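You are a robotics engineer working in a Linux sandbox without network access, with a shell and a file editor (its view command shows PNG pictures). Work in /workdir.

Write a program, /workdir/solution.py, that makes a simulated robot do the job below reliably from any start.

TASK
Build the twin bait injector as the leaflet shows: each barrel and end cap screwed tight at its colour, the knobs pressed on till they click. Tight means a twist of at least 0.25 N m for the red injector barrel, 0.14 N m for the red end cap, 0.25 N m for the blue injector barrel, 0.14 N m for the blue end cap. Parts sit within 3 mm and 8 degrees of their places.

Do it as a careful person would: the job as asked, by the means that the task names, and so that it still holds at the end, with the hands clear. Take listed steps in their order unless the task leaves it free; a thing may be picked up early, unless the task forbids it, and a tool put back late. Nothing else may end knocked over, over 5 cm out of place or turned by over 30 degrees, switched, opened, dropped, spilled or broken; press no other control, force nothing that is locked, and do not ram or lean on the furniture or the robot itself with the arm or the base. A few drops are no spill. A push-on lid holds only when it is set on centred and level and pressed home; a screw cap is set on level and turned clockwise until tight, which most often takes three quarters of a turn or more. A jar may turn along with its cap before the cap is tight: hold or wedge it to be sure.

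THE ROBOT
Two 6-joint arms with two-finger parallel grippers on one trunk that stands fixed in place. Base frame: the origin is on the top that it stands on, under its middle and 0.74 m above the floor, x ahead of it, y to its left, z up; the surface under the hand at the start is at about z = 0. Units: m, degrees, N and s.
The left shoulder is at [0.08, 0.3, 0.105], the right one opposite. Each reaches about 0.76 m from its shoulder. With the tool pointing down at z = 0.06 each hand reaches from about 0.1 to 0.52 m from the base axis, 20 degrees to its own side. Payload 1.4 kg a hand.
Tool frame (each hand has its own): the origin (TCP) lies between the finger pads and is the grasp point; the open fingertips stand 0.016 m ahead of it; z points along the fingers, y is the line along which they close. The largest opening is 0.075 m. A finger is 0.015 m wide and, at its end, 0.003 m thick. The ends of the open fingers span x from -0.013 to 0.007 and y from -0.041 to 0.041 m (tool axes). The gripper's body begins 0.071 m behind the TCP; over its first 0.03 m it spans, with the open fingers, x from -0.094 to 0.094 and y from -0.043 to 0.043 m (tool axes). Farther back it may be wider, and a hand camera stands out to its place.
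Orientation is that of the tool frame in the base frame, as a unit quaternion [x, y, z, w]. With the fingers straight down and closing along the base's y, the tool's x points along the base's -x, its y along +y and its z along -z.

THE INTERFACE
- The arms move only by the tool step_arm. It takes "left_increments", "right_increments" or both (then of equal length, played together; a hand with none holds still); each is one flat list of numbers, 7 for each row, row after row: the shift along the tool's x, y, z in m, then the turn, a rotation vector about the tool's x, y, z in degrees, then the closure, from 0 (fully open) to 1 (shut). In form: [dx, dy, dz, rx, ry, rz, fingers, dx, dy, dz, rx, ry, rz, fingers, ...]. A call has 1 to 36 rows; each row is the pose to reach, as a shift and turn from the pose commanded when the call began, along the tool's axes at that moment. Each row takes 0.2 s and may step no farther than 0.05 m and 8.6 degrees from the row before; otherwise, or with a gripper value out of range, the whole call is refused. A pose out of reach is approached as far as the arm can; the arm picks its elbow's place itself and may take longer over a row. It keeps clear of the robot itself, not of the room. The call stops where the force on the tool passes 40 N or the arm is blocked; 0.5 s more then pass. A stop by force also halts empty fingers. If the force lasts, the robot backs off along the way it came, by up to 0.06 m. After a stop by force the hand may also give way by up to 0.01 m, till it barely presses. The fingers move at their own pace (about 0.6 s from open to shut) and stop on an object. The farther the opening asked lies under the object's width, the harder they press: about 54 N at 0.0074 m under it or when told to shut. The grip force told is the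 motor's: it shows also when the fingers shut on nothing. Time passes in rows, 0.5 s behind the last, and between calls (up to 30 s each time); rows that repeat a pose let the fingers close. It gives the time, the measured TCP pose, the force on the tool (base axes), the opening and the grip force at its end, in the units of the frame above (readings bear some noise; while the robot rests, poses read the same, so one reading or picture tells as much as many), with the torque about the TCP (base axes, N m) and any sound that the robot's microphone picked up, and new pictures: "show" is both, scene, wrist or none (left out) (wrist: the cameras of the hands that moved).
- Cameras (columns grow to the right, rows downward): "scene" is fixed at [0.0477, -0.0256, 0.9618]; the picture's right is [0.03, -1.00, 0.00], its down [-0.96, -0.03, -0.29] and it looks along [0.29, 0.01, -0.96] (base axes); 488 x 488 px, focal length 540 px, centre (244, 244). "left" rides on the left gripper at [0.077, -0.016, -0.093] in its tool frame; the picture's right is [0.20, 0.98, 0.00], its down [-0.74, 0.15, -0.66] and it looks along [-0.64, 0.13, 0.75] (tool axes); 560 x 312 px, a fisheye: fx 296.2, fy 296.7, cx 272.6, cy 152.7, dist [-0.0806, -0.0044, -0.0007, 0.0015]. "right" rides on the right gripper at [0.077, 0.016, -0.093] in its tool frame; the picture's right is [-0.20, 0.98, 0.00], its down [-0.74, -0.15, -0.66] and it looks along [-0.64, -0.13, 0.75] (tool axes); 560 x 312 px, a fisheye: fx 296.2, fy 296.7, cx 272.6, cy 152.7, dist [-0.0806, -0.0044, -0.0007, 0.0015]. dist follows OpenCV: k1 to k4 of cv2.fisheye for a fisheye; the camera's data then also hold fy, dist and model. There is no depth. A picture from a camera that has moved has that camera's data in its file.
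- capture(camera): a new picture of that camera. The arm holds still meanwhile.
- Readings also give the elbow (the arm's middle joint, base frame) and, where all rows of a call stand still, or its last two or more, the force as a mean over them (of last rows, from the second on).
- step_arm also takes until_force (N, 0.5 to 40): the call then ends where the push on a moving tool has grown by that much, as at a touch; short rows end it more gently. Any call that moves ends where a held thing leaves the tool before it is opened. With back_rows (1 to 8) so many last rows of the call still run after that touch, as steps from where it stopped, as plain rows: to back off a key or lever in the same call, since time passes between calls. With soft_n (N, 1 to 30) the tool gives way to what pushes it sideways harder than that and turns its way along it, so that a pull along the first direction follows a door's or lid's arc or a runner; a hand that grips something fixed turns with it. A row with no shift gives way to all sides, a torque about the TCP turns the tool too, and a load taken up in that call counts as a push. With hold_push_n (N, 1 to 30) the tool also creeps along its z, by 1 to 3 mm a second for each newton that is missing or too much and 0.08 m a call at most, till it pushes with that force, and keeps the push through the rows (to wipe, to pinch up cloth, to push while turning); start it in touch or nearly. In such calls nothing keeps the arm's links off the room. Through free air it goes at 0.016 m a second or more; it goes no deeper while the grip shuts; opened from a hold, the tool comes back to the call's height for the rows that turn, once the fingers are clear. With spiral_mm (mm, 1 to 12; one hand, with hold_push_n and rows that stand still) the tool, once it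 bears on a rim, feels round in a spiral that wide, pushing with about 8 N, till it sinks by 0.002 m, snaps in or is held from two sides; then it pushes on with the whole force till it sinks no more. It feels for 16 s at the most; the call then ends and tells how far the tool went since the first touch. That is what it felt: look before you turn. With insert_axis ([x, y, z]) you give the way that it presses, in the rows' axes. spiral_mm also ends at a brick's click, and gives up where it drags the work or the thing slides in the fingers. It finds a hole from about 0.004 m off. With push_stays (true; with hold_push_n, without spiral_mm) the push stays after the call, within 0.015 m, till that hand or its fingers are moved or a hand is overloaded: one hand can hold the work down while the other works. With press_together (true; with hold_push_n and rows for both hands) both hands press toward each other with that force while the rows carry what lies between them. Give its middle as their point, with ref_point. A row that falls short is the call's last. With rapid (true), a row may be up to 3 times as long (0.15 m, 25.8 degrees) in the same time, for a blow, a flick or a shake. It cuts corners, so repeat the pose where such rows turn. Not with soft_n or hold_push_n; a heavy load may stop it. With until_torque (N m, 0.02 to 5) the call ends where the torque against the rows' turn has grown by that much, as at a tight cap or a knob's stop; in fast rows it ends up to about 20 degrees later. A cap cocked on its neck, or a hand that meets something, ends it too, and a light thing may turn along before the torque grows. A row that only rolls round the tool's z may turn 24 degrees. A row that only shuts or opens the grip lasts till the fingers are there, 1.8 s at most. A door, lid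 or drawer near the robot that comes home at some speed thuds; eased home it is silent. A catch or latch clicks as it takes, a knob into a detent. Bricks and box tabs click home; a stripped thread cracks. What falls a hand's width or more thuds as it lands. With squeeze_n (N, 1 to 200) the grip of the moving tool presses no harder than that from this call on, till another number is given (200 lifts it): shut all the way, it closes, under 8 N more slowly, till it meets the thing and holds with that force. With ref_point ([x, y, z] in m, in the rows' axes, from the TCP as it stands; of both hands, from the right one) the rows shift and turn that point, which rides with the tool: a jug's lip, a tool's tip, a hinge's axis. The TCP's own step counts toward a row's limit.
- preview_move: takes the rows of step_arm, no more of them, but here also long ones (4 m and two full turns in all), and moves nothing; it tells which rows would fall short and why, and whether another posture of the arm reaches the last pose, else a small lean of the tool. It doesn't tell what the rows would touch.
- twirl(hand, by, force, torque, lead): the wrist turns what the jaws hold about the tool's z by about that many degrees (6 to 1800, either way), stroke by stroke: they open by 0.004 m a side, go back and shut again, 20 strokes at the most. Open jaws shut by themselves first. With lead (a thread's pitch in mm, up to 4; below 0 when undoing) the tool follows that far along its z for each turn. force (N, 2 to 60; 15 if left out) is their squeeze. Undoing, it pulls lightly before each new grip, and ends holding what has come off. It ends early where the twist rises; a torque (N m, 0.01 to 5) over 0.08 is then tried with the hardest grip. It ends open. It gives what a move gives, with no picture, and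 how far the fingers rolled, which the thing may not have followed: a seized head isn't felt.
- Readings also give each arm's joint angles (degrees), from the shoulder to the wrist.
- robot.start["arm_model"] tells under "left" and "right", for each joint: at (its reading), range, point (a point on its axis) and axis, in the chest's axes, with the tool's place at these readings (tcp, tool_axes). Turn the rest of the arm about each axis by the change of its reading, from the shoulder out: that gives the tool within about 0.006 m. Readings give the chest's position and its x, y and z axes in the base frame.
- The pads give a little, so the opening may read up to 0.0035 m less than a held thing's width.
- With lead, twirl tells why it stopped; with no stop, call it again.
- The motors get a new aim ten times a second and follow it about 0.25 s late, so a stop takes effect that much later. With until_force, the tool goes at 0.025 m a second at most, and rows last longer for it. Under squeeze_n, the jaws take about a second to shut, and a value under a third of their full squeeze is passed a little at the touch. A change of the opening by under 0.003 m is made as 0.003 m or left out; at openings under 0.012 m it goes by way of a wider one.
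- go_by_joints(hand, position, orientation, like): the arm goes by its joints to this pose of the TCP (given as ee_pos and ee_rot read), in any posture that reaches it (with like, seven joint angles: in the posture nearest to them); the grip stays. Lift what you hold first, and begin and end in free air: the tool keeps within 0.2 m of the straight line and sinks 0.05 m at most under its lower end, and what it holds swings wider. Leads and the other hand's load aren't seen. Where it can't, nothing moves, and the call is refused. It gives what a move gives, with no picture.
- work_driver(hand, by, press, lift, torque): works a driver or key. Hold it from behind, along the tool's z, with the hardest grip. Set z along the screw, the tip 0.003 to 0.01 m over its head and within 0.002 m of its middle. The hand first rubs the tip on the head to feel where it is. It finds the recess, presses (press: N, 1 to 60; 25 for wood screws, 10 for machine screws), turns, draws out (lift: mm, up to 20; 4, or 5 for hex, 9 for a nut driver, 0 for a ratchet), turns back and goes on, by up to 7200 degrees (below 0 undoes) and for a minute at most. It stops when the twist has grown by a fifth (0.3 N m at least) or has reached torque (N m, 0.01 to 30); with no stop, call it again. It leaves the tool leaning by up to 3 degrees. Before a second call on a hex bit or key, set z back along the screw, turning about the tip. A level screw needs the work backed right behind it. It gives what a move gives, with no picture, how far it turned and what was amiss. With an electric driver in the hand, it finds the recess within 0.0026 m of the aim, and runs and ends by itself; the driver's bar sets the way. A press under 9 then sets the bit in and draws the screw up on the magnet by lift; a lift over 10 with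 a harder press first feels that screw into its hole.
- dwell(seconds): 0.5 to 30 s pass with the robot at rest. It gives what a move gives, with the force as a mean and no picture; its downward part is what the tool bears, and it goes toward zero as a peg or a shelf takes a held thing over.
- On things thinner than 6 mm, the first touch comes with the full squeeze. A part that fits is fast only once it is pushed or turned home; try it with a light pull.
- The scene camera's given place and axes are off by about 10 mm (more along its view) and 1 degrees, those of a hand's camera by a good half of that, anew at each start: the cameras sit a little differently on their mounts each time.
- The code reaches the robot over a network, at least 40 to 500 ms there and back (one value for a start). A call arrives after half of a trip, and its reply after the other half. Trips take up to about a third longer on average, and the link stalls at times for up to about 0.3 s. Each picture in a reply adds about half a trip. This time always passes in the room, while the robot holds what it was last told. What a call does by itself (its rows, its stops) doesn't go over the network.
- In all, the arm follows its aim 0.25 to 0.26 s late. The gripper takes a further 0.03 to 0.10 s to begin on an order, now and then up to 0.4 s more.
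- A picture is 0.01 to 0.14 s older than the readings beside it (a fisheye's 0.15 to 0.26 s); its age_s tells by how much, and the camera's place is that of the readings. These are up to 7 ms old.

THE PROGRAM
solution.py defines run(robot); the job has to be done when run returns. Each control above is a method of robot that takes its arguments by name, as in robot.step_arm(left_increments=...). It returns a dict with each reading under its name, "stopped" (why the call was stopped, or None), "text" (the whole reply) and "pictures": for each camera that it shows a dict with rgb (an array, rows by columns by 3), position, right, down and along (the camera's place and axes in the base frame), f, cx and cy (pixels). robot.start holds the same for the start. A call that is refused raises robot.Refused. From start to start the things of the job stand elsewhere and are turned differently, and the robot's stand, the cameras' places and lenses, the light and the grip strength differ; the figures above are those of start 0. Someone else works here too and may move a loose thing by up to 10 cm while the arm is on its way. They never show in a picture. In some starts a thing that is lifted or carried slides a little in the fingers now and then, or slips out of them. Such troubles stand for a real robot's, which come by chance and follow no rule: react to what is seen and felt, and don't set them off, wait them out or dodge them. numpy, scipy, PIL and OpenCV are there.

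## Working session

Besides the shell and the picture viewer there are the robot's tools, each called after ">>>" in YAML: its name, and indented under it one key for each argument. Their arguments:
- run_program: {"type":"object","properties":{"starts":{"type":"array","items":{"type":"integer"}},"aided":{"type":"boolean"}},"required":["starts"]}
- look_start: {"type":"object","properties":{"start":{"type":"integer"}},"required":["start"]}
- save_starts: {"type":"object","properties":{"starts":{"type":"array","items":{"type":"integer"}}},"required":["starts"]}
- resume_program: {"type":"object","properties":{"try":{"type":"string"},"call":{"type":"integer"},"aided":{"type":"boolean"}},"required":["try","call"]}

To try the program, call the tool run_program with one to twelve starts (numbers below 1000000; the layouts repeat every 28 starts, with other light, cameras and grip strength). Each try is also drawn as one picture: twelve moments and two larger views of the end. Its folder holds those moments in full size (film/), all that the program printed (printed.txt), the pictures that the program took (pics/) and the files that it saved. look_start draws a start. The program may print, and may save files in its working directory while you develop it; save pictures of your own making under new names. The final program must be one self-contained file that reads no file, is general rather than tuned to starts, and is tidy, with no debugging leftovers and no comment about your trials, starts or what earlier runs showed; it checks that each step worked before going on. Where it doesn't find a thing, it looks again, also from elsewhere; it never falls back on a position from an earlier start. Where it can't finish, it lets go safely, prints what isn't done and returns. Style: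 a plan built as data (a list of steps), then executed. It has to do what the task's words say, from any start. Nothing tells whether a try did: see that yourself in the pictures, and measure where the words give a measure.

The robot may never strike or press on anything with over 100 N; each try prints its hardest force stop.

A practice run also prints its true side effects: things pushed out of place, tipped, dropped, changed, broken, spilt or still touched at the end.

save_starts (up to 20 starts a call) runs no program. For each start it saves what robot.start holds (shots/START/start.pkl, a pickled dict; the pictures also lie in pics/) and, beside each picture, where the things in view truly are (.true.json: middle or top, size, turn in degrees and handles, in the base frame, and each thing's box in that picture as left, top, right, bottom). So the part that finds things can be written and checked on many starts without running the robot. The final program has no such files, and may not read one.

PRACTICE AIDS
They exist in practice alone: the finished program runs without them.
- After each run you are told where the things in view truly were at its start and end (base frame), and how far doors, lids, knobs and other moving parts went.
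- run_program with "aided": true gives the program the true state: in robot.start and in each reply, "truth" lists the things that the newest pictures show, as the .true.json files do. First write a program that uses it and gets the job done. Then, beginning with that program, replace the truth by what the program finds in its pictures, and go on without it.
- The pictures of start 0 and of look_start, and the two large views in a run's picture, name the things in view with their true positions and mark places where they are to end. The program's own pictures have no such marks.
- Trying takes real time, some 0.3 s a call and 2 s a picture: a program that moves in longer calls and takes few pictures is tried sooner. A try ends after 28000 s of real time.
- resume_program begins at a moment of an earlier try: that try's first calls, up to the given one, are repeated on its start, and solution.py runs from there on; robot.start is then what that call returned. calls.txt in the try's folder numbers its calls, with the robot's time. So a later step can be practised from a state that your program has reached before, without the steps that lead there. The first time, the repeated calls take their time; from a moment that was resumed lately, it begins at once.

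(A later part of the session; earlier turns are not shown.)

```bash
cd /workdir; cat src/g_arm.py
```

```text
# ---------------------------------------------------------------- moving an arm

OPEN = 75.0
STIFFNESS = np.radians([80, 80, 80, 10, 10, 10])
LAG = np.array([0.42, 1.0, 0.92, 0.72, 0.6, 0.54])
RUN_IN = np.array([0.7, 1.3, -0.7, 0.7, -0.7, 0.7])
SWINGING = np.array([True, False, False, False, True, True])
SHOULDER = np.eye(6)[1]
FINGERTIPS = np.array([0, 0, 15.0])
HIGH_POSTURES = np.array([[0, 85, 60], [-20, 100, 60], [15, 60, 70], [-25, 90, 30], [10, 70, 30]], float)


class Arm:
    """One arm, commanded by its joint angles.

    The joints are soft and have friction, so the aim that the motors hold is tracked apart from
    the reading q, and runs ahead of the wanted path by the lag that the friction causes.
    """

    def __init__(self, robot, name, calibration):
        self.robot, self.name, self.side, self.calibration = robot, name, SIDES[name], calibration
        self.read(robot.start)
        self.aim, self.opening = self.q.copy(), OPEN
        self.trim = np.array([0.13, 0, -0.3, 0, -0.05, 0.04])
        self.held = self.grip = self.gains = self.mate = None
        self.tracked = False

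    def read(self, reply):
        """Takes the joint angles from a reply, sharpened by the finer readings of tool and elbow."""
        told = {key: np.array(reply[f"{self.name}_{key}"]) for key in ("joint angles", "ee_pos", "ee_rot", "elbow")}
        q = (told["joint angles"][[0, 1, 3, 4, 5, 6]] - [0, 0, 0, 0, 90, 0]) * [-self.side, 1, 1, 1, self.side, self.side]
        tool = frame(Rotation.from_quat(told["ee_rot"]).as_matrix(), told["ee_pos"] * 1000)
        frames = chain(self.side, q + 0.01 * np.vstack([np.zeros(6), np.eye(6)]))
        misfit = np.hstack([untwist(inv(tool) @ frames[-1]) / [0.12, 0.12, 0.12, 0.06, 0.06, 0.06],
                            (frames[2][:, :3, 3] - told["elbow"] * 1000) / 0.15])
        slope = (misfit[1:] - misfit[0]) / 0.01
        self.q = q - np.linalg.solve(slope @ slope.T + np.eye(6) / 0.05 ** 2, slope @ misfit[0])
        self.width = reply[f"{self.name}_gripper_width"] * 1000
        self.force, self.reply = reply[f"{self.name}_grasp_force"], reply

    @property
    def tool(self):
        return self.calibration.tool(self.name, self.q, self.aim - self.q)

    def joints(self, tool):
        return self.calibration.joints(self.name, tool)

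    def play(self, aims, **options):
        """Sends joint aims, a fifth of a second apart; steps that are too long are split."""
        rows, last = [], self.aim
        for aim in aims:
            step = untwist(inv(forward(self.side, last)) @ forward(self.side, aim))
            count = int(max(norm(step[:3]) / 44, norm(step[3:]) / 8, np.abs(aim - last).max() / 12)) + 1
            rows += [last + (aim - last) * (k + 1) / count for k in range(count)]
            last = aim
        for first in range(0, len(rows), 36):
            batch = np.array(rows[first:first + 36])
            steps = untwist(inv(forward(self.side, self.aim)) @ forward(self.side, batch)) / [1000, 1000, 1000, 1, 1, 1]
            increments = np.column_stack([steps, np.full(len(batch), 1 - self.opening / OPEN)])
            self.read(self.robot.step_arm(**{f"{self.name}_increments": increments.ravel().tolist()}, **options))
            self.aim = batch[-1]
            reason = self.reply["stopped"]
            if reason:
                self.lose_track(self.reply)
                raise (Slip if "left the tool" in reason else Resistance if "torque grew" in reason else Failure)(reason)

    def lose_track(self, reply):
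        """After a stop the motors of both arms aim at about where they are."""
        for arm in (self, self.mate):
            arm.read(reply)
            arm.aim, arm.tracked = arm.q.copy(), False

    def retrack(self):
        """Makes the motors' aim known again, if it is not, by a short move in free air."""
        if not self.tracked:
            tool = forward(self.side, self.aim)
            self.read(self.robot.go_by_joints(hand=self.name, position=(tool[:3, 3] / 1000).tolist(),
                                              orientation=Rotation.from_matrix(tool[:3, :3]).as_quat().tolist()))
            self.tracked = True

    def jaws(self, opening, squeeze=None):
        self.opening = float(np.clip(opening, 0, OPEN))
        for _ in range(4):
            with suppress(Slip):
                return self.play([self.aim] * 2, **({"squeeze_n": squeeze} if squeeze else {}))
            log("   (jaws slip)", self.width)

    def loading(self, q, force, torque=(0, 0, 0), point=(0, 0, 8)):
        """The extra aim that makes the arm exert a torque, and a force at a point of the tool's frame."""
        q = q + self.calibration.joint_error(self.name, q, 0.0, self.calibration.state)
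        point = apply(forward(self.side, q), point)
        return joint_torques(self.side, q, point, np.asarray(force, float), np.asarray(torque, float)) / STIFFNESS

    def lead(self, path):
        """The aims that drag the joints along a path against their friction."""
        aims, reached, sense = [], self.q.copy(), np.zeros(6)
        for q, ahead in zip(path, list(path[1:]) + [path[-1]]):
            moving = np.abs(ahead - reached) > 0.12
            sense = np.where(moving, np.sign(ahead - reached), sense)
            reached = np.where(moving, ahead, reached)
            aims.append(q + sense * LAG)
        return np.array(aims)

    def follow(self, path, rest=4, force=(0, 0, 0), **options):
        """Moves through joint readings while it exerts a force, and comes to rest."""
        if not len(path) or not np.all(joint_room(np.array(path)) > 0):
            raise NoWay(f"out of the {self.name} arm's reach")
        aims = list(self.lead(path) + self.loading(np.array(path), force))
        self.play(aims + aims[-1:] * rest, **options)

    def line(self, tool, step=8.0):
        """Joint readings along the straight line to a tool pose, slower toward its end."""
        start = self.tool
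        spin = untwist(inv(start) @ tool)[3:]
        count = int(max(norm(tool[:3, 3] - start[:3, 3]) / step, norm(spin) * 1.6 / step)) + 2
        share = np.sin(np.linspace(0, 1.35, count + 1)[1:, None]) / np.sin(1.35)
        poses = start @ twist(share * [0, 0, 0, *spin])
        poses[:, :3, 3] += share * (tool[:3, 3] - start[:3, 3])
        return self.joints(poses)

    def glide(self, tool, step=8.0, rest=4, push=0.0):
        self.follow(self.line(tool, step), rest, -push * UP)

    def arc(self, point):
        """How a point of the tool's frame moves for one degree of the shoulder alone."""
        shoulder = chain(self.side, self.q)[1]
        return np.radians(np.cross(shoulder[:3, 1], apply(self.tool, point) - shoulder[:3, 3]))

    def settle(self, tool, within, tries, above=0.0, point=FINGERTIPS):
        """Comes to rest so far above a pose that the shoulder alone can lower a point to its place in it.

        The joints stick and slip, but end alike if each takes the same short run. That run is
        repeated, by the joints that are off, until the point is within the given distance.
        """
        goal, running = self.joints(tool) + SHOULDER * above / self.arc(point)[2], np.ones(6, bool)
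        if not joint_room(np.array([goal, goal - RUN_IN])).min() > 0:
            raise NoWay(f"out of the {self.name} arm's reach")
        for _ in range(tries):
            lag = np.sign(RUN_IN) * LAG
            back, end = goal - RUN_IN - lag, goal + lag + self.trim
            rows = [np.where(SHOULDER, back, self.q), back, back, back, *np.linspace(end - RUN_IN, end, 4), *[end] * 4]
            self.play(np.where(running, rows, self.aim))
            self.trim = np.clip(self.trim + 0.4 * running * (goal - self.joints(self.tool)), -0.5, 0.5)
            error, arc = apply(self.tool, point) - apply(tool, point), self.arc(point)
            outward, across, _ = apply(rz(-self.q[0]), error - arc * error[2] / arc[2])
            log("  settle", np.array([outward, across, error[2] - above]), self.trim)
            running = np.where(SWINGING, abs(across) > within, abs(outward) > within or abs(error[2] - above) > 1.3)
            if not running.any():
                return

    def dip(self, depth, point=FINGERTIPS):
        """Lowers a point by the shoulder alone, with the other joints braced for a light touch."""
        braced = np.where(SWINGING, self.aim, self.q + self.loading(self.q, -2.5 * UP))
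        aims = [np.where(SHOULDER, self.q + LAG - share * depth / self.arc(point)[2], braced) for share in (0.3, 0.65, 1)]
        self.play(aims + aims[-1:] * 4)

    def hoist(self, height):
        """Lifts the fingertips a little by the shoulder alone."""
        self.play([np.where(SHOULDER, self.q - LAG + height / self.arc(FINGERTIPS)[2], self.aim)] * 4)

    def raised(self, tool, rise):
        """The pose so much higher, leaning outward as far as the arm needs to reach it."""
        outward = rz(heading(tool[:3, 3] - [60, 300 * self.side, 0]))
        pivot = shift(*tool[:3, 3]) @ outward
        poses = shift(z=rise) @ pivot @ ry(-np.arange(0, 60, 2.0)) @ inv(pivot) @ tool
        room = joint_room(self.joints(poses))
        return poses[np.argmax(np.minimum(room, 2.5))]

    def rise(self, height, step=10.0, rest=0):
        """Goes straight up to a height of the tool, leaning outward where it has to."""
        tool = self.tool
        rises = np.linspace(0, height - tool[2, 3], int(max(height - tool[2, 3], 0) / step) + 3)[1:]
        if rises[-1] > 1:
            path = self.joints(np.array([self.raised(tool, rise) for rise in rises]))
            self.follow(path[np.cumprod(joint_room(path) > 0) > 0], rest)

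    def cloud(self, opening=None):
        """Points on the hand and on what it holds, in the tool's frame."""
        points = hand_cloud(self.side, self.width if opening is None else opening)
        return np.vstack([points, apply(self.grip, self.held.kind.skin)]) if self.held else points

    def hand(self):
        """The shapes of the hand, for what they hide from the other camera."""
        return [(BODIES[self.side], self.tool)] + fingers_at(self.tool, self.width)

    def keep_out(self):
        """The space around and above this arm that the other arm stays out of."""
        frames = chain(self.side, self.q)
        return [(shape, shift(z=500) @ frames[link]) for link, shape in KEEP_OUT.items()]

    def room(self, q, cloud, obstacles, headroom):
        """The sideways room of hand and arm at each of these joint readings."""
        hand = obstacles.clearance(apply(self.calibration.tool(self.name, q), cloud), headroom)
        return np.minimum(hand, obstacles.clearance(link_cloud(self.side, q), 10))

    def route(self, goal, obstacles):
        """Joint readings that lead to the goal through free air, by way of raised postures if need be."""
        def high(q, posture, share):
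            return q + share * (np.array([q[0], *posture, q[4] / 2, q[5]]) - q)

        cloud, ends = self.cloud(), np.array([self.q, goal])
        routes = [[]] + [[high(ends.mean(0), posture, share)] for posture in HIGH_POSTURES for share in (0.3, 0.6, 1)]
        routes += [[high(ends[0], posture, first), high(ends[1], posture, second)] for posture in HIGH_POSTURES
                   for first in (0.3, 0.6, 1) for second in (0.3, 0.6, 1)]
        paths = sorted((self.paced([ends[0], *vias, ends[1]]) for vias in routes), key=len)
        for headroom, margin in ((22, 16), (12, 11), (6, 7), (3, 4)):
            for path in paths:
                dense = np.concatenate([np.linspace(a, b, 3)[1:] for a, b in zip([self.q, *path], path)])
                places = forward(self.side, dense)[:, :3, 3]
                out = np.minimum(*(norm(places - places[k]) + 2 * norm(dense - dense[k]) for k in (0, -1)))
                care = ramp(out, 10, 70)
                room = self.room(dense, cloud, obstacles, (headroom * care)[:, None])
                if np.all(room >= margin * care - 0.5) and np.all(joint_room(dense) > -1):
                    return path
        raise NoWay(f"no free way for the {self.name} arm")

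    def paced(self, vias):
        """Rows through the via points that start and end gently."""
        fine = np.concatenate([np.linspace(a, b, 21)[1:] for a, b in zip(vias, vias[1:])])
        fine = np.vstack([vias[0], fine])
        poses = forward(self.side, fine)
        steps = untwist(inv(poses[:-1]) @ poses[1:])
        effort = np.max([norm(steps[:, :3]) / 40, norm(steps[:, 3:]) / 7.4, np.abs(np.diff(fine, axis=0)).max(1) / 10], 0)
        effort = np.concatenate([[0], np.cumsum(effort + 1e-6)])
        pace = np.ones(int(effort[-1] + 2.5))
        pace[0], pace[-2:] = 0.5, (0.6, 0.25)
        marks = np.cumsum(pace) / pace.sum() * effort[-1]
        return np.column_stack([np.interp(marks, effort, column) for column in fine.T])

    def travel(self, goal, obstacles, rest=4):
        self.retrack()
        path = self.route(goal, obstacles)
        self.follow(np.clip(path, LOWER + 0.01, UPPER - 0.01), rest)

    def picture(self):
        picture = self.robot.capture(camera=self.name)["pictures"][self.name]
        return Shot(picture, self.name, self.aim, self.width, np.ones(3) if self.gains is None else self.gains)
```

```bash
cd /workdir; cat src/j_grips.py; cat dev/rec.py dev/h20.py dev/e23.py; head -30 runs/050_start24/log.txt | cut -c1-200; ls runs/050_start24/pics | tail
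```

```text
# ---------------------------------------------------------------- choosing grips

PAD = ConvexHull([(-5.2, 15.5), (6.5, 15.8), (6.7, -60), (-70, -60)]).equations
PAD_POINTS = [(0.5, 6), (0.5, 11), (-4, 9), (3, 12)]
RING_WALL, RING_ASIDE = 6.6, 14.7
HAND_CORNERS = {side: np.vstack([solid[ConvexHull(solid).vertices][::1 if len(solid) < 30 else 6] for solid in gripper_body(side)])
                for side in (1, -1)}


class Handling:
    """How parts of a kind are gripped and fitted.

    Bands are the (radius, from, to) of the stretches that the fingers can press on. The part is
    clear of everything at `entry` above its seat, passes its tightest fit at `gate`, where it has
    `play` to each side, and is let go at `drop`, held with the tool at most `tilt` off its axis.
    """

    def __init__(self, bands, squeeze, entry, gate, play, tilt, drop=0.0, slack=0, step=2.0):
        self.bands, self.squeeze, self.entry, self.gate, self.play = bands, squeeze, entry, gate, play
        self.tilt, self.drop, self.slack, self.step = tilt, drop, slack, step


HANDLING = {
    "insert": Handling([(8.9, 11, 19), (4.9, 1, 11)], 15, entry=11, gate=11, play=1.2, tilt=45, drop=3, slack=5),
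    "ring": Handling([], 200, entry=25, gate=25, play=0.8, tilt=0, drop=25),
    "barrel": Handling([(19.2, 29.6, 41.7), (16.35, 0, 29.6), (16.35, 41.7, 85)], 30, entry=19, gate=11, play=1.2, tilt=0, step=6.0),
    "brace": Handling([(22, 0, 8)], 25, entry=43, gate=43, play=0.7, tilt=20),
    "rod": Handling([(12.5, 0, 12), (5.9, 12, 92)], 25, entry=65.5, gate=65.5, play=0.6, tilt=40, step=8.0),
    "cap": Handling([(20.8, 0.4, 16)], 20, entry=57, gate=26, play=0.7, tilt=30, slack=20),
    "link": Handling([(9.9, 0, 8)], 25, entry=18, gate=18, play=0.7, tilt=30),
    "knob": Handling([(12, 5, 17)], 30, entry=10, gate=10, play=0.6, tilt=35, slack=12)}


def inside_pad(points):
    """How far points in the tool's frame lie within the outline of a finger."""
    return -np.max(points[..., [0, 2]] @ PAD[:, :2].T + PAD[:, 2], -1)


def wall_grips(on_peg):
    """A ring stays round only if it is taken by its wall.

    On its peg there is next to no wall for the inner finger, so the outer one leans down to meet it.
    """
    lean, depths = (15, [1.8]) if on_peg else (0, [1.0, 2.0, 3.0])
    side, depth = (grid.ravel() for grid in np.meshgrid([-1, 1], depths))
    tools = shift(0.5, side * RING_ASIDE, 4 - depth) @ DOWN @ rx(side * lean) @ shift(z=-15.7)
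    return inv(tools), np.full(len(side), RING_WALL), 0.0 * side, 1.5 + depth / 2


def grip_options(kind):
    """The sound ways to hold a part: its poses in the tool's frame, the widths, the tilts and the merits."""
    handling, options = HANDLING[kind.name], []
    tilts = np.arange(-50, 51, 5) if kind.symmetric else np.arange(-175, 181, 5)
    longest = min(max(high - low for _, low, high in handling.bands), 22)
    for radius, low, high in handling.bands:
        heights = np.arange(low + 0.25, high, 0.5)
        wider = [[x * np.sqrt(r * r - radius * radius), 0, z] for r, z0, z1 in handling.bands if r > radius
                 for x in np.linspace(-1, 1, 7) for z in (z0, z1)]
        for x, z in PAD_POINTS:
            for height in np.arange(high + 2, low - 2.1, -handling.step):
                grips = shift(x, 0, z) @ ry(180 + tilts) @ shift(z=-height)
                line = apply(grips, heights[:, None] * UP)
                contact = 0.5 * np.sum((inside_pad(line) > 1) & (line[..., 2] > -10), 1)
                sound = (contact >= min(4, 0.7 * (high - low))) & (apply(grips, kind.rim)[..., 2].min(1) > -58)
                if wider:
                    sound &= inside_pad(apply(grips, wider)).max(1) < -2
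                merits = (3 * np.minimum(contact / longest, 1) - abs(height - kind.shape.centre[2]) / 60
                          - norm(np.array([x - 0.5, z - 8])) / 8)
                options.append((grips[sound], np.full(sound.sum(), 2 * radius), tilts[sound], merits[sound]))
    return [np.concatenate(column) for column in zip(*options)]


class Station:
    """A pose in which an arm is to take or leave a part, coming from `rise` above it.

    The part may have any spin that looks the same, and may be left `slack` degrees askew to settle
    by itself. At a seat the camera should be able to watch it from a good angle.
    """

    def __init__(self, arm, kind, pose, obstacles, rise=25, slack=0, watch=False):
        self.arm, self.kind, self.pose, self.obstacles = arm, kind, pose, obstacles
        self.rise, self.slack, self.watch = rise, slack, watch
        spin, askew = np.meshgrid(np.arange(0, 360, 10 if kind.round else 180), np.unique([-slack, 0, slack]))
        self.poses = pose @ rz(spin.ravel()) @ ry(askew.ravel())
        self.poses[:, 2, 3] += apply(pose, kind.rim)[:, 2].min() - apply(self.poses, kind.rim)[..., 2].min(1)
        self.losses = 1.5 * (askew.ravel() != 0)

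    def moved_to(self, pose):
        return Station(self.arm, self.kind, pose, self.obstacles, self.rise, self.slack, self.watch)

    def promise(self, grips, widths):
        """For each grip and each spin of the part, the merit of the arm's posture; minus infinity for none."""
        tools = self.poses @ inv(grips)[:, None]
        merits = np.full(tools.shape[:2], -np.inf)
        grip, spin = np.nonzero(tools[..., 2, 2] < -0.45)
        tips = apply(tools[grip, spin], HAND_CORNERS[self.arm.side])
        free = np.all(tips[..., 2] > self.obstacles.height(tips) + 3, 1)
        grip, spin = grip[free], spin[free]
        for side in (1, -1):
            tips = apply(tools[grip, spin] @ shift(y=side * (widths[grip] / 2 + 1.5)), FINGER_TIP * [1, 0, 1])
            free = np.all(tips[..., 2] > self.obstacles.height(tips) + 1, 1)
            grip, spin = grip[free], spin[free]
        tools = tools[grip, spin]
        q = self.arm.joints(np.stack([tools, shift(z=self.rise) @ tools]))
        room = np.minimum(joint_room(q), q[..., 2] - 28).min(0)
        merit = -np.maximum(12 - room, 0) / 5 - (1 + tools[:, 2, 2]) * 3 - np.abs(q[0, :, 5]) / 200 - self.losses[spin]
        if self.watch:
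            slant = angle_between(apply(tools, MOUNTS[self.arm.name][:3, 3]) - self.pose[:3, 3], UP)
            merit -= np.maximum(np.abs(slant - 45) - 12, 0) / 6
        merits[grip, spin] = np.where(room > 3, merit, -np.inf)
        return merits

    def best(self, grip, width, promise, headroom=1.8):
        """The merit, the part's pose and the jaws' opening of the best way to be here with this grip."""
        best = (-np.inf, None, None)
        spins = np.argsort(-promise)[:np.sum(np.isfinite(promise))]
        for gap, loss in ((4, 0.0),) if self.kind.name == "ring" else ((8, 0.0), (5, 0.6), (3, 2.0)):
            spins = spins[promise[spins] - loss > best[0]]
            if len(spins):
                q, opening = self.arm.joints(self.poses[spins] @ inv(grip)), min(width + 2 * gap, OPEN)
                room = self.arm.room(q, hand_cloud(self.arm.side, opening), self.obstacles, headroom)
                merits = promise[spins] - loss - np.interp(room, [0, 1, 2, 4, 7, 11], [1e3, 5, 2.5, 1, 0.3, 0])
                if merits.max() > max(best[0], -100):
                    best = merits.max(), self.poses[spins[merits.argmax()]], opening
        return best


class Transfer:
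    """A way for an arm to carry a part: the grip, where and how far open it is taken, and where it goes."""

    def __init__(self, merit=-np.inf, arm=None, grip=None, width=None, start=None, opening=None, sink=None):
        self.merit, self.arm, self.grip, self.width = merit, arm, grip, width
        self.start, self.opening, self.sink = start, opening, sink


def best_transfer(grips, widths, merits, from_here, source, sink, best):
    """The better of `best` and the best transfer from the source to the sink."""
    kept = merits + from_here.max(1) > best.merit
    grips, widths, merits, from_here = grips[kept], widths[kept], merits[kept], from_here[kept]
    to_there = sink.promise(grips, widths)
    bounds = merits + from_here.max(1) + to_there.max(1)
    for k in np.argsort(-bounds)[:120]:
        if bounds[k] <= best.merit + 0.25:
            break
        taking, start, opening = source.best(grips[k], widths[k], from_here[k])
        if merits[k] + taking + to_there[k].max() > best.merit:
            merit = merits[k] + taking + sink.best(grips[k], widths[k], to_there[k])[0]
            if merit > best.merit:
                best = Transfer(merit, source.arm, grips[k], widths[k], start, opening, sink)
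    return best


def free_spots(arm, obstacles, count):
    """Places on the bare table that have room around them and are handy for the arm."""
    room, away = obstacles.distances(1), GRID - [60, 300 * arm.side]
    merit = np.minimum(room, 75) / 15 - np.abs(norm(away) - 300) / 60 - np.maximum(np.abs(heading(away)) - 45, 0) / 20
    merit[(room < 35) | (GRID[..., 0] < 140) | (obstacles.distances(200) < 130) | (GRID[..., 1] * arm.side < 0)] = -np.inf
    spots = []
    while len(spots) < count and np.isfinite(merit.max()):
        spots.append(GRID[np.unravel_index(merit.argmax(), merit.shape)])
        merit[norm(GRID - spots[-1]) < 90] = -np.inf
    return spots


def resting(kind, spot, way, tilt):
    """The pose of a part just above a spot on the table."""
    pose = shift(*spot) @ rz(way) @ ry(tilt) @ shift(*-kind.shape.centre)
    return shift(z=0.5 - apply(pose, kind.shape.corners)[:, 2].min()) @ pose


def seat_station(arm, part, seat, obstacles):
    handling = HANDLING[part.kind.name]
    return Station(arm, part.kind, shift(z=handling.drop) @ seat, obstacles, handling.entry - handling.drop + 10, watch=True)


def plan_transfer(bench, part):
    """The next move of a part: to its seat if a grip serves for that, else to a better pose on the table.

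    A part that is upside down is first laid on its side; one on its side is stood up.
    """
    kind, obstacles, best = part.kind, bench.obstacles(part), Transfer()
    if kind.name == "ring":
        home = bench.calibration.landmark(f"{part.side} board") @ part.home
        on_peg = norm(part.pose[:3, 3] - home[:3, 3]) < 4 and part.pose[2, 2] > 0.99
        if on_peg:
            part.pose = shift(*part.pose[:2, 3], home[2, 3])
    grips, widths, tilts, merits = wall_grips(on_peg) if kind.name == "ring" else grip_options(kind)
    sources = [Station(arm, kind, part.pose, obstacles) for arm in bench.arms_for(part.centre)]
    sources = [(source, source.promise(grips, widths) - 1.5 * rank) for rank, source in enumerate(sources)]
    fitting = np.where(np.abs(tilts) <= HANDLING[kind.name].tilt, merits - np.abs(tilts) / 25, -np.inf)
    for source, from_here in sources:
        sink = seat_station(source.arm, part, bench.block @ part.seat, obstacles)
        best = best_transfer(grips, widths, fitting, from_here, source, sink, best)
    for tilt, loss in ((0, 5), (90, 12))[:1 if kind.symmetric else 2]:
        ways = range(0, 360, 45) if tilt else (0,) if kind.round else (0, 60, 120)
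        for source, from_here in sources if best.merit < 2 - loss else ():
            for pose in (resting(kind, spot, way, tilt) for spot in free_spots(source.arm, obstacles, 3) for way in ways):
                sink = Station(source.arm, kind, pose, obstacles, slack=15 if tilt else HANDLING[kind.name].slack)
                steep = np.abs(np.abs(tilts) - 50) < 6
                onward = np.max(Station(source.arm, kind, pose, obstacles).promise(grips[steep], widths[steep])) + 1 if tilt else 0
                best = best_transfer(grips, widths, merits + onward - loss, from_here, source, sink, best)
    if best.arm is None:
        raise NoWay(f"no grip was found for the {part.name}")
    return best


# ---- development only: logging
import pickle, time, traceback
np.set_printoptions(precision=2, suppress=True, linewidth=200)
_logf = None
class Rec:
    def __init__(s, r): s.r, s.start, s.Refused, s.n, s.t, s.truth = r, r.start, r.Refused, 0, r.start['time'], {}
    def __getattr__(s, name):
        def call(**kw):
            o = getattr(s.r, name)(**kw); s.n += 1; s.t = o.get('time', s.t); s.last = o
            return o
        return call
REC = None; SHOTS = []
def log(*a):
    global _logf
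    if _logf is None: _logf = open('log.txt', 'w')
    print('%4d %5.0f %4.0f' % (REC.n, REC.t, time.process_time()), *[np.round(x, 2) if isinstance(x, (float, np.floating)) else x for x in a], file=_logf, flush=True)
_picture = Arm.picture
def _pic(self):
    s = _picture(self); s.truth = REC.last.get('truth'); s.n = REC.n; s.tag = TAG[0]; s.raw = REC.last['pictures'][self.name]['rgb']; s.gains = self.gains; SHOTS.append(s); return s
Arm.picture = _pic
TAG = ['']
def save_shots(bench, extra=None):
    L = []
    for s in SHOTS:
        d = {k: v for k, v in s.__dict__.items() if k not in ('rgb', 'layers', 'floors', 'shares')}; d['gains'] = bench.arms[s.name].gains; L.append(d)
    c = bench.calibration
    pickle.dump(dict(shots=L, cal=(c.state, c.covariance, c.known), fixed=[p for _, p in bench.fixed], extra=extra), open('shots.pkl', 'wb'))
import os, copyreg
def _strip(s):
    d = {k: v for k, v in s.__dict__.items() if k not in ('rgb', 'layers', 'floors', 'shares', 'mask')}; return _unstrip, (d,)
def _unstrip(d):
    s = Shot.__new__(Shot); s.__dict__.update(d); s.rgb = (s.raw * (1 if s.gains is None else s.gains)).astype(np.float32); s.layers = {}; s.floors = {}; s.mask = None; return s
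def checkpoint(B, label):
    b = B.bench; c = b.calibration
    arms = {n: {k: (v.name if k == 'held' and v else v) for k, v in a.__dict__.items() if k not in ('robot', 'calibration', 'reply', 'mate')} for n, a in b.arms.items()}
    parts = {n: {k: v for k, v in p.__dict__.items() if k not in ('kind', 'seat', 'home')} for n, p in b.parts.items()}
    pickle.dump(dict(cal=(c.state, c.covariance, c.known), arms=arms, parts=parts, fixed=b.fixed[-1][1], clutter=b.clutter.astype(np.float16)), open('ck_%d.pkl' % REC.n, 'wb'))
    log('CHECKPOINT', REC.n, label)
def restore(B, run, n):
    import glob
    D = pickle.load(open(glob.glob('/workdir/runs/%s*/ck_%d.pkl' % (run, n))[0], 'rb')); b = B.bench; c = b.calibration; REC.n = n
    c.state, c.covariance, c.known = D['cal']; b.fixed = [(MAST, np.eye(4)), (LEAFLET, D['fixed'])]; b.clutter = D['clutter'].astype(np.float32)
    for k, d in D['parts'].items(): b.parts[k].__dict__.update(d)
    for k, d in D['arms'].items():
        b.arms[k].__dict__.update(d); b.arms[k].held = b.parts[d['held']] if d['held'] else None
def truth_of(name):
    return [(t['name'], t['centre'], t['tilt']) for t in SHOTS[-1].truth or [] if name in t['name'] and 'size' in t]
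MOVES = []
_play = Arm.play
def _pl(self, aims, **o):
    q0, a0, t0 = self.q.copy(), self.aim.copy(), REC.t; _play(self, aims, **o)
    MOVES.append(dict(name=self.name, q0=q0, a0=a0, t0=t0, aims=np.array(aims), q=self.q.copy(), t=REC.t, n=REC.n, tag=TAG[0], F=np.array(self.reply[self.name + '_force'] + self.reply[self.name + '_ft_torque'])))
Arm.play = _pl
def save_moves(): pickle.dump(MOVES, open('moves.pkl', 'wb'))
def resumed(robot, run, n):
    global REC
    REC = Rec(robot); B = Builder(REC); restore(B, run, n)
    for a in B.bench.arms.values(): a.read(robot.start)
    return B, B.bench
def T(f, *x, **k):
    try: f(*x, **k); return True
    except Failure as e: log('   STOP', str(e)[:75])
def wrench(a):
    return np.array(a.reply[a.name + '_force']), np.array(a.reply[a.name + '_ft_torque'])
def tr(*names):
    return [(t['name'][:8], t['centre'], t['yaw'], t['tilt']) for t in SHOTS[-1].truth if any(n in t['name'] for n in names) and 'size' in t]
def extra(a): return {k: v for k, v in a.reply.items() if not k.startswith(('left', 'right', 'chest')) and k not in ('text', 'time', 'stopped', 'pictures', 'truth')}
def walls24(b): b.clutter[720:] = b.clutter[:, :100] = b.clutter[:, 1412:] = 900
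def fit(B, name, key, ck=True):
    b = B.bench; t = B.fetch(name); a = t.arm; p = a.held; checkpoint(B, 'fetched'); d, op = B.line_up(a, t.sink); B.insert(d); b.look(a); log(tr(key))
    B.let_go(a, op); B.check_seat(p, a); log(tr(key)); b.use(a); checkpoint(B, name); return a, p
def run(robot):
    B, b = resumed(robot, '049_start24', 499)
    try:
        a = b.arms['right']; p = a.held; d, op = B.line_up(a, seat_station(a, p, b.block @ p.seat, b.obstacles(p))); B.insert(d); b.look(a); log(tr('rod'))
        B.let_go(a, op); B.check_seat(p, a); log(tr('rod')); b.use(a); checkpoint(B, 'rods')
        a, p = fit(B, 'red cap', 'red end')
        B.screw('red cap', .14); B.check_seat(p, a); log(tr('red end', 'red inj', 'block')); b.use(a); checkpoint(B, 'red cap tight')
    except Exception: log(traceback.format_exc()[-1000:])
    save_shots(b)
 502  1222    1   look {} [223.56  25.52 -90.02]
 504  1228    2   look {} [223.56  25.52 -90.02]
 504  1228    2 Traceback (most recent call last):
  File "solution.py", line 2295, in run
    a = b.arms['right']; p = a.held; d, op = B.line_up(a, seat_station(a, p, b.block @ p.seat, b.obstacles(p))); B.insert(d); b.look(a); log(tr('rod'))
                                             ~~~~~~~~~^^^^^^^^^^^^^^^^^^^^^^^^^^^^^^^^^^^^^^^^^^^^^^^^^^^^^^^^^
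  File "solution.py", line 2114, in line_up
    self.watch_held(arm, self.sight(arm, part, HANDLING[part.kind.name].entry + 8))
                         ~~~~~~~~~~^^^^^^^^^^^^^^^^^^^^^^^^^^^^^^^^^^^^^^^^^^^^^^^
  File "solution.py", line 2099, in sight
    raise Failure("the block is not where it was")
<run_path>.Failure: the block is not where it was

566_right.json
566_right.png
569_right.json
569_right.png
571_left.json
571_left.png
```

```bash
cd /workdir; python3 -c "
from PIL import Image
a=Image.open('runs/050_start24/pics/569_right.png');b=Image.open('runs/050_start24/pics/571_left.png')
m=Image.new('RGB',(1120,312));m.paste(a,(0,0));m.paste(b,(560,0));m.save('v/a.png')"; cat src/d_calib.py
```

```text
# ---------------------------------------------------------------- calibration

FRICTION = np.array([0.3, 0.85, 0.8, 0.7, 0.62, 0.52])
LANDMARKS = {"block": BLOCK, "left board": board_shape(1), "right board": board_shape(-1)}


class Calibration:
    """One joint estimate of the arms' errors and of where the block and the boards stand.

    An arm's errors are its joints' offsets, their sag under weight and their play, its base's
    place and its camera's mount. Every picture that shows a landmark refines them.
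    """
    ARM_MEAN = np.ravel([[0, 0.5, 0, 0, 0, 0], [0, 0.01, 0.1, 0.6, 1.1, 0], [-0.17, -0.06, -0.03, -0.05, -0.03, -0.07],
                         [0, 0, 0, 0, -0.7, 0], [0, 0, 0, 0, 0, 0]])
    ARM_SIGMA = np.ravel([[1.3, 1.3, 1.3, 2.5, 2.5, 2.5], [0.001, 0.03, 0.05, 0.3, 0.4, 0.3], [0.05] * 6,
                          [3, 3, 3, 0.4, 0.5, 0.1], [4, 4, 6, 0.4, 0.4, 0.4]])
    WOBBLE = np.array([0.3, 0.3, 0.3, 0.08, 0.08, 0.08])

    def __init__(self):
        sizes = {"left": 30, "right": 30, **{name: 3 for name in LANDMARKS}}
        ends = np.cumsum(list(sizes.values()))
        self.index = {name: np.arange(end - size, end) for (name, size), end in zip(sizes.items(), ends)}
        self.state, self.covariance = np.zeros(ends[-1]), np.eye(ends[-1])
        for name in SIDES:
            self.reset(name, self.ARM_MEAN, self.ARM_SIGMA)
        self.known = set()

    def reset(self, name, mean, sigma):
        index = self.index[name]
        self.state[index] = mean
        self.covariance[index], self.covariance[:, index] = 0, 0
        self.covariance[index, index] = np.square(sigma)

    def loosen(self, name, sigma):
        self.covariance[self.index[name], self.index[name]] += np.square(sigma)

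    def set_landmark(self, name, x, y, yaw, sigma):
        self.reset(name, (x, y, yaw), sigma)
        self.known.add(name)

    def pose_of(self, name):
        """A landmark's x, y and yaw."""
        return self.state[self.index[name]]

    def landmark(self, name, state=None):
        x, y, yaw = (self.state if state is None else state)[..., self.index[name]].T
        return shift(x, y) @ rz(yaw)

    def joint_error(self, name, q, strain, state):
        errors = state[..., self.index[name]]
        return (errors[..., :6] + errors[..., 6:12] * weight_torques(SIDES[name], q)
                + errors[..., 12:18] * np.clip(strain / FRICTION, -1, 1))

    def base(self, name, state):
        shoulder = shift(60, 300 * SIDES[name])
        return shoulder @ twist(state[..., self.index[name][18:24]]) @ inv(shoulder)

    def tool(self, name, q, strain=0.0, state=None):
        """Where the tool truly is at these joint readings."""
        state = self.state if state is None else state
        return self.base(name, state) @ forward(SIDES[name], q + self.joint_error(name, q, strain, state))

    def joints(self, name, tool):
        """The joint readings at which the tool truly has this pose."""
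        q = inverse(SIDES[name], inv(self.base(name, self.state)) @ tool)
        return q - self.joint_error(name, q, 0.0, self.state)

    def mount(self, name, state=None):
        return MOUNTS[name] @ twist((self.state if state is None else state)[..., self.index[name][24:]])

    def place(self, shot, state, wobble=np.zeros(6)):
        """The tool's and the camera's pose for a shot; the wobble is what the errors leave unexplained."""
        tool = self.tool(shot.name, shot.q, shot.strain, state) @ twist(wobble)
        return tool, tool @ self.mount(shot.name, state)

    def nearby(self, state):
        """The state itself, then the state with each entry nudged."""
        return state + 1e-3 * np.vstack([np.zeros(len(state)), np.eye(len(state))])

    def fit_fingers(self, shot):
        """Learns the camera's mount from the outline of the dark fingers before a bright background."""
        lines = [(FINGER_OUTLINE * [1, side, 1] + [0, side * shot.opening / 2, 0])[::side] for side in (1, -1)]
        samples = [(p, unit(b - a)) for line in lines for a, b in zip(line, line[1:]) for p in along(a, b, 2.5)]
        points, tangents = (np.array(column) for column in zip(*samples))
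        state, prior = self.state.copy(), np.linalg.inv(self.covariance)
        for reach in (30, 20, 10, 5, 3, 2):
            views = inv(self.mount(shot.name, self.nearby(state)))
            uv = shot.project(apply(views, points))
            normal = unit(shot.project(apply(views[0], points + 0.1 * tangents)) - uv[0])[:, ::-1] * [1, -1]
            steps = np.arange(-reach - 1, reach + 1.1, 0.5)
            profile = sample(shot.rgb, uv[0][:, None] + steps[:, None] * normal[:, None], cv2.INTER_CUBIC).mean(2)
            contrast = profile[:, 2:] - profile[:, :-2]
            if reach > 3:
                contrast *= 600 / (np.maximum(profile[:, :-2], 0) + 10) ** 1.5
            offset, strength = best_peaks(contrast, steps[1:-1], 2 * reach)
            found = (strength > 8) & shot.in_frame(uv[0])
            rows = np.sum((uv[1:] - uv[0]) * normal, 2).T / 1e-3
            step, information = robust_step([(rows[found], offset[found])], prior, state - self.state, reach)
            state += step
        support = np.sum(np.abs(offset[found]) < 1) / shot.in_frame(uv[0]).sum()
        if support > 0.6:
            self.state, self.covariance = state, np.linalg.inv(information)
        return support

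    def update(self, shots, things):
        """Fits the landmarks in the shots and settles the shots' poses.

        Things are (shape, pose) that may hide landmarks. Gives, for each landmark that is well in
        sight of a shot, the share of its edges that was found.
        """
        pairs, shares = [], {}
        for shot in shots:
            shot.settle(*self.place(shot, self.state))
            others = [(shape, inv(shot.camera) @ pose) for shape, pose in things + fingers_at(shot.tool, shot.opening)]
            for name in sorted(self.known):
                view = inv(shot.camera) @ self.landmark(name)
                if norm(view[:3, 3]) < 450 and len(shot.visible_edges(LANDMARKS[name], view, others)[0]) > 35:
                    pairs.append((shot, name, others))
        while pairs:
            unknowns, information, found = self.fit_landmarks(shots, pairs)
            shares.update({pair[:2]: share for pair, share in zip(pairs, found)})
            if min(found) > 0.55:
                count = len(self.state)
                self.state, self.covariance = unknowns[:count], np.linalg.inv(information)[:count, :count]
                for shot, wobble in zip(shots, unknowns[count:].reshape(-1, 6)):
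                    shot.settle(*self.place(shot, self.state, wobble))
                break
            pairs = [pair for pair, share in zip(pairs, found) if share > min(min(found) + 0.1, 0.55)]
        return shares

    def fit_landmarks(self, shots, pairs):
        count = len(self.state)
        mean = np.concatenate([self.state, np.zeros(6 * len(shots))])
        covariance = np.diag(np.concatenate([np.zeros(count), np.tile(self.WOBBLE ** 2, len(shots))]))
        covariance[:count, :count] = self.covariance
        unknowns, prior = mean.copy(), np.linalg.inv(covariance)

        def measure(shot, name, others, reach):
            columns = np.concatenate([np.arange(count), count + 6 * shots.index(shot) + np.arange(6)])
            states = self.nearby(unknowns[columns])
            views = inv(self.place(shot, states, states[:, count:])[1]) @ self.landmark(name, states)
            change = np.zeros((6, len(unknowns)))
            change[:, columns] = untwist(inv(views[0]) @ views[1:]).T / 1e-3
            rows, offsets, sought = shot.edges(LANDMARKS[name], views[0], reach, others)
            return rows @ change, offsets, sought

        rows = np.vstack([measure(*pair, 6)[0] for pair in pairs])
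        doubt = np.sqrt(np.percentile(np.sum(rows @ covariance * rows, 1), 90)) if len(rows) else 10
        for reach in [r for r in (30, 24, 18, 12, 8) if r < 4 * doubt] + [5, 3, 2, 1.5]:
            found = [measure(*pair, reach) for pair in pairs]
            step, information = robust_step([group[:2] for group in found], prior, unknowns - mean, reach)
            unknowns += step
        return unknowns, information, [np.sum(np.abs(offsets) < 0.7) / max(sought, 30) for _, offsets, sought in found]
```

View /workdir/v/a.png

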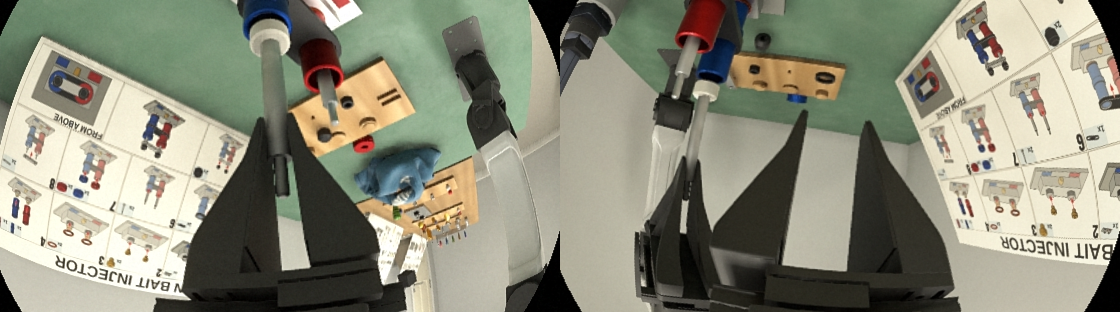

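```bash
cd /workdir; cat src/c_vision.py
```

```text
# ---------------------------------------------------------------- pictures

MOUNTS = {name: frame(np.array([[0.2029 * side, -0.7385, -0.6430], [0.9792, 0.1530 * side, 0.1333 * side],
                                [0.0, -0.6567, 0.7542]]), (77.5, -16.05 * side, -93.9))
          for name, side in SIDES.items()}
TABLE_GREEN = np.array([0.308, 0.378, 0.314])


def ramp(value, zero, one):
    return np.clip((value - zero) / (one - zero), 0, 1)


def sample(image, uv, smooth=cv2.INTER_LINEAR):
    """The image's values at these pixel positions."""
    flat = np.asarray(uv, np.float32).reshape(-1, 2)
    padded = np.zeros((-(-len(flat) // 1024) * 1024 or 1024, 2), np.float32)
    padded[:len(flat)] = flat
    values = cv2.remap(image, padded.reshape(-1, 1024, 2), None, smooth, borderMode=cv2.BORDER_REPLICATE)
    return values.reshape((-1,) + image.shape[2:])[:len(flat)].reshape(uv.shape[:-1] + image.shape[2:])


def table_cast(rgb):
    """The gains that give the table its usual green, or None if little of it shows."""
    pixels = rgb[::4, ::4].reshape(-1, 3).astype(float)
    share = pixels / (pixels.sum(1, keepdims=True) + 1)
    table = (share[:, 1] - share[:, [0, 2]].mean(1) > 0.05) & (share[:, 2] > 0.25) & (pixels[:, 1] > 60)
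    return TABLE_GREEN / np.median(share[table], 0) if table.mean() > 0.15 else None


class Shot:
    """A hand camera's picture, with the state of the arm that took it."""

    def __init__(self, picture, name, aim, opening, gains):
        self.name, self.opening = name, opening
        self.rgb = (picture["rgb"] * gains).astype(np.float32)
        self.focal, self.middle = np.array([picture["f"], picture["fy"]]), np.array([picture["cx"], picture["cy"]])
        self.distortion = np.array(picture["dist"], float)
        told = frame(np.transpose([picture[k] for k in ("right", "down", "along")]), np.array(picture["position"]) * 1000)
        self.q = inverse(SIDES[name], told @ inv(MOUNTS[name]))
        self.strain = aim - self.q
        self.tool = self.camera = self.mask = None
        self.layers, self.floors = {}, {}

    def settle(self, tool, camera):
        self.tool, self.camera, self.floors = tool, camera, {}

    def project(self, points):
        """Pixel positions of points given in the camera's frame."""
        off_axis = np.hypot(points[..., 0], points[..., 1]) + 1e-9
        angle = np.minimum(np.arctan2(off_axis, points[..., 2]), 1.5)
        square = angle * angle
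        k1, k2, k3, k4 = self.distortion
        scale = angle * (1 + square * (k1 + square * (k2 + square * (k3 + square * k4)))) / off_axis
        return points[..., :2] * scale[..., None] * self.focal + self.middle

    def pixels(self, points):
        return self.project(apply(inv(self.camera), points))

    def footprints(self):
        """Where the ray of each pixel meets the table's plane; far off for those that do not."""
        angles = np.linspace(0, 1.5, 60)
        radii = (self.project(np.column_stack([np.sin(angles), 0 * angles, np.cos(angles)])) - self.middle) / self.focal
        offsets = (np.moveaxis(np.indices(self.rgb.shape[:2])[::-1], 0, -1) - self.middle) / self.focal
        angle = np.interp(norm(offsets), radii[:, 0], angles)
        rays = np.dstack([unit(offsets) * np.sin(angle)[..., None], np.cos(angle)]) @ self.camera[:3, :3].T
        return self.camera[:3, 3] + rays * self.camera[2, 3] / np.maximum(-rays[..., 2:], 0.01)

    def in_frame(self, uv):
        """Clear of the picture's border, its dark corners and the gripper's body."""
        return (uv[..., 1] > 3) & (uv[..., 1] < 268) & (norm(uv - self.middle) < 268)

    def layer(self, name):
        """How much each pixel looks like this colour, from 0 to 1."""
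        if name not in self.layers:
            self.layers[name] = self.likeness(name).astype(np.float32)
        return self.layers[name]

    def silhouette(self, things):
        image = np.zeros(self.rgb.shape[:2], np.uint8)
        for shape, pose in things:
            corners = apply(pose, shape.triangles.reshape(-1, 3)).reshape(-1, 3, 1, 3)
            shares = np.arange(0, 1, 0.125 if shape.radius > 45 else 1)[:, None]
            outlines = self.pixels((corners + (np.roll(corners, -1, 1) - corners) * shares).reshape(len(corners), -1, 3))
            for outline in outlines[self.in_frame(outlines).any(1)].round().astype(np.int32):
                cv2.fillPoly(image, [outline], 1)
        return image

    def without(self, mask, things):
        """The mask with the things blanked out."""
        return cv2.erode((mask * (1 - self.silhouette(things))).astype(np.uint8), np.ones((5, 5))).astype(np.float32)

    def ignore(self, things=()):
        """Leaves the fingers and these things out of the search for colours."""
        if "clear" not in self.layers:
            pixels = np.moveaxis(np.indices(self.rgb.shape[:2])[::-1], 0, -1)
            self.layers["clear"] = self.without(self.in_frame(pixels), fingers_at(self.tool, self.opening))
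        self.mask = self.without(self.layers["clear"], things) if things else self.layers["clear"]

    def likeness(self, name):
        if "hsv" not in self.layers:
            self.layers["hsv"] = cv2.cvtColor(cv2.GaussianBlur(self.rgb, (0, 0), 0.7) + 2, cv2.COLOR_RGB2HSV)
        hue, saturation, value = np.moveaxis(self.layers["hsv"], -1, 0)

        def near(wanted, width, soft):
            return ramp(np.abs(wrap(hue - wanted)), width + soft, width)

        if name == "table":
            return near(135, 32, 14) * ramp(saturation, 0.11, 0.19)
        if name == "off table":
            return 1 - self.layer("table")
        if name == "wood":
            return near(34, 12, 14) * ramp(saturation, 0.22, 0.34) * ramp(saturation, 0.76, 0.66)
        if name == "brass":
            return np.maximum(near(52, 13, 5) * ramp(saturation, 0.52, 0.64),
                              near(55, 9, 5) * ramp(saturation, 0.25, 0.4) * ramp(value, 170, 210))
        if name == "orange":
            return near(18, 5, 5) * ramp(saturation, 0.52, 0.66)
        if name == "red":
            return near(358, 9, 7) * ramp(saturation, 0.3, 0.55)
        if name == "blue":
            return near(228, 14, 7) * ramp(saturation, 0.3, 0.55)
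        if name == "red patch":
            return near(357, 14, 12) * ramp(saturation, 0.25, 0.5)
        if name == "blue patch":
            return near(220, 16, 14) * ramp(saturation, 0.25, 0.5)
        if name == "paper":
            return ramp(saturation, 0.26, 0.18) * ramp(value, 70, 100)
        plain = ramp(saturation, 0.24, 0.13)
        if name in ("black", "dark"):
            brightest = 80 if name == "black" else 110
            return np.maximum(plain * ramp(value, brightest + 25, brightest),
                              near(35, 30, 30) * ramp(saturation, 0.65, 0.55) * ramp(value, 62, 45))
        greenish = near(135, 32, 14) * ramp(saturation, 0.08, 0.15)
        return plain * ramp(value, 55, 85) * (1 - greenish * (name == "pale"))

    def visible_edges(self, shape, view, others):
        """The shape's edge samples in sight, and which of them border on the background."""
        eye = inv(view)[:3, 3]
        sight = eye - shape.points
        one, two = np.sum(shape.one * sight, 1) > 0, np.sum(shape.two * sight, 1) > 0
        chosen = np.flatnonzero((one != two) | (one & two & shape.sharp))
        chosen = chosen[self.in_frame(self.project(apply(view, shape.points[chosen])))]
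        chosen = chosen[~shape.hides(shape.points[chosen], eye, grow=-0.15)]
        for other, other_view in others:
            local = inv(other_view) @ view
            middle = apply(other_view, other.centre)
            rays = unit(apply(view, shape.points[chosen]))
            close = np.flatnonzero(norm(np.cross(rays, middle)) < other.radius + 2)
            if len(close) and other.distance(apply(local, eye)) > 1:
                hidden = other.hides(apply(local, shape.points[chosen[close]]), apply(local, eye), grow=0.8, start=0.012)
                chosen = np.delete(chosen, close[hidden])
        outline = one[chosen] != two[chosen]
        beside = shape.points[chosen[outline]] + 1.0 * shape.outward[chosen[outline]]
        outline[outline] = ~shape.hides(beside, eye, start=-np.inf)
        return chosen, outline

    def edges(self, shape, view, reach, others):
        """Seeks the shape's edges within reach pixels of where the view (camera from shape) puts them.

        Gives how each sample moves across its edge with a twist of the shape, how far off its edge
        lies, and how many were sought. A long reach goes by colour, a short one by contrast.
        """
        chosen, outline = self.visible_edges(shape, view, others)
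        colours = np.where(outline, shape.colour, shape.inside[chosen])
        if reach > 3:
            chosen, colours = chosen[colours != ""], colours[colours != ""]
        points = shape.points[chosen]
        uv = self.project(apply(view, points))
        moves = np.stack([self.project(apply(view, points + 0.01 * axis)) - uv for axis in np.eye(3)], 2) / 0.01
        tangent = unit(np.einsum("nij,nj->ni", moves, shape.tangents[chosen]))
        normal = tangent[:, ::-1] * [1, -1]
        slope = np.einsum("ni,nij->nj", normal, moves)
        sign = np.where(np.sum(slope * shape.outward[chosen], 1) < 0, -1, 1)[:, None]
        normal, slope = normal * sign, slope * sign
        steps = np.arange(-reach - 1.5, reach + 1.6, 0.5)
        lines = (uv[:, None, None] + steps[:, None] * normal[:, None, None]
                 + np.array([-1, 0, 1])[:, None, None] * tangent[:, None, None])
        if reach > 3:
            profile = np.zeros(lines.shape[::2])
            for colour in set(colours):
                profile[colours == colour] = sample(self.layer(colour), lines[colours == colour]).mean(1)
            contrast = 40 * (profile[:, :-4] - profile[:, 4:])
            steps = steps[2:-2]
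        else:
            profile = sample(self.rgb, lines, cv2.INTER_CUBIC).mean(1)
            contrast = norm(profile[:, 2:] - profile[:, :-2])
            steps = steps[1:-1]
        offset, strength = best_peaks(contrast, steps, reach)
        found = strength > 7
        rows = np.hstack([slope, np.radians(np.cross(points, slope))])
        return rows[found], offset[found], len(chosen)


def best_peaks(contrast, steps, reach):
    """The strongest peak of each profile, nearer ones preferred, to a fraction of a step."""
    before, here, after = contrast[:, :-2], contrast[:, 1:-1], contrast[:, 2:]
    merit = ((here >= before) & (here > after)) * here * np.exp(-0.8 * (steps[1:-1] / reach) ** 2)
    row, best = np.arange(len(contrast)), merit.argmax(1)
    before, here, after = before[row, best], here[row, best], after[row, best]
    offset = steps[1:-1][best] + np.clip(0.25 * (before - after) / np.minimum(before - 2 * here + after, -1e-6), -0.5, 0.5)
    return offset, np.where(merit[row, best] > 0, here, 0)


def robust_step(groups, prior, away, reach):
    """The change of the unknowns that best fits groups of (rows, offsets), and the information on them.

    The prior is an information matrix; the unknowns now stand `away` from its mean.
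    """
    step, information = np.zeros(len(prior)), prior
    for scale in (reach / 2, reach / 4, reach / 6 + 0.1, reach / 8 + 0.15):
        information, pull = prior.copy(), -prior @ away
        for rows, offsets in groups:
            weight = 1 / (1 + ((rows @ step - offsets) / scale) ** 2) / (1 + len(offsets) / 40)
            weight /= (0.25 + reach / 12) ** 2
            information += (rows.T * weight) @ rows
            pull += rows.T @ (weight * offsets)
        step = np.linalg.solve(information, pull)
    return step, information
```

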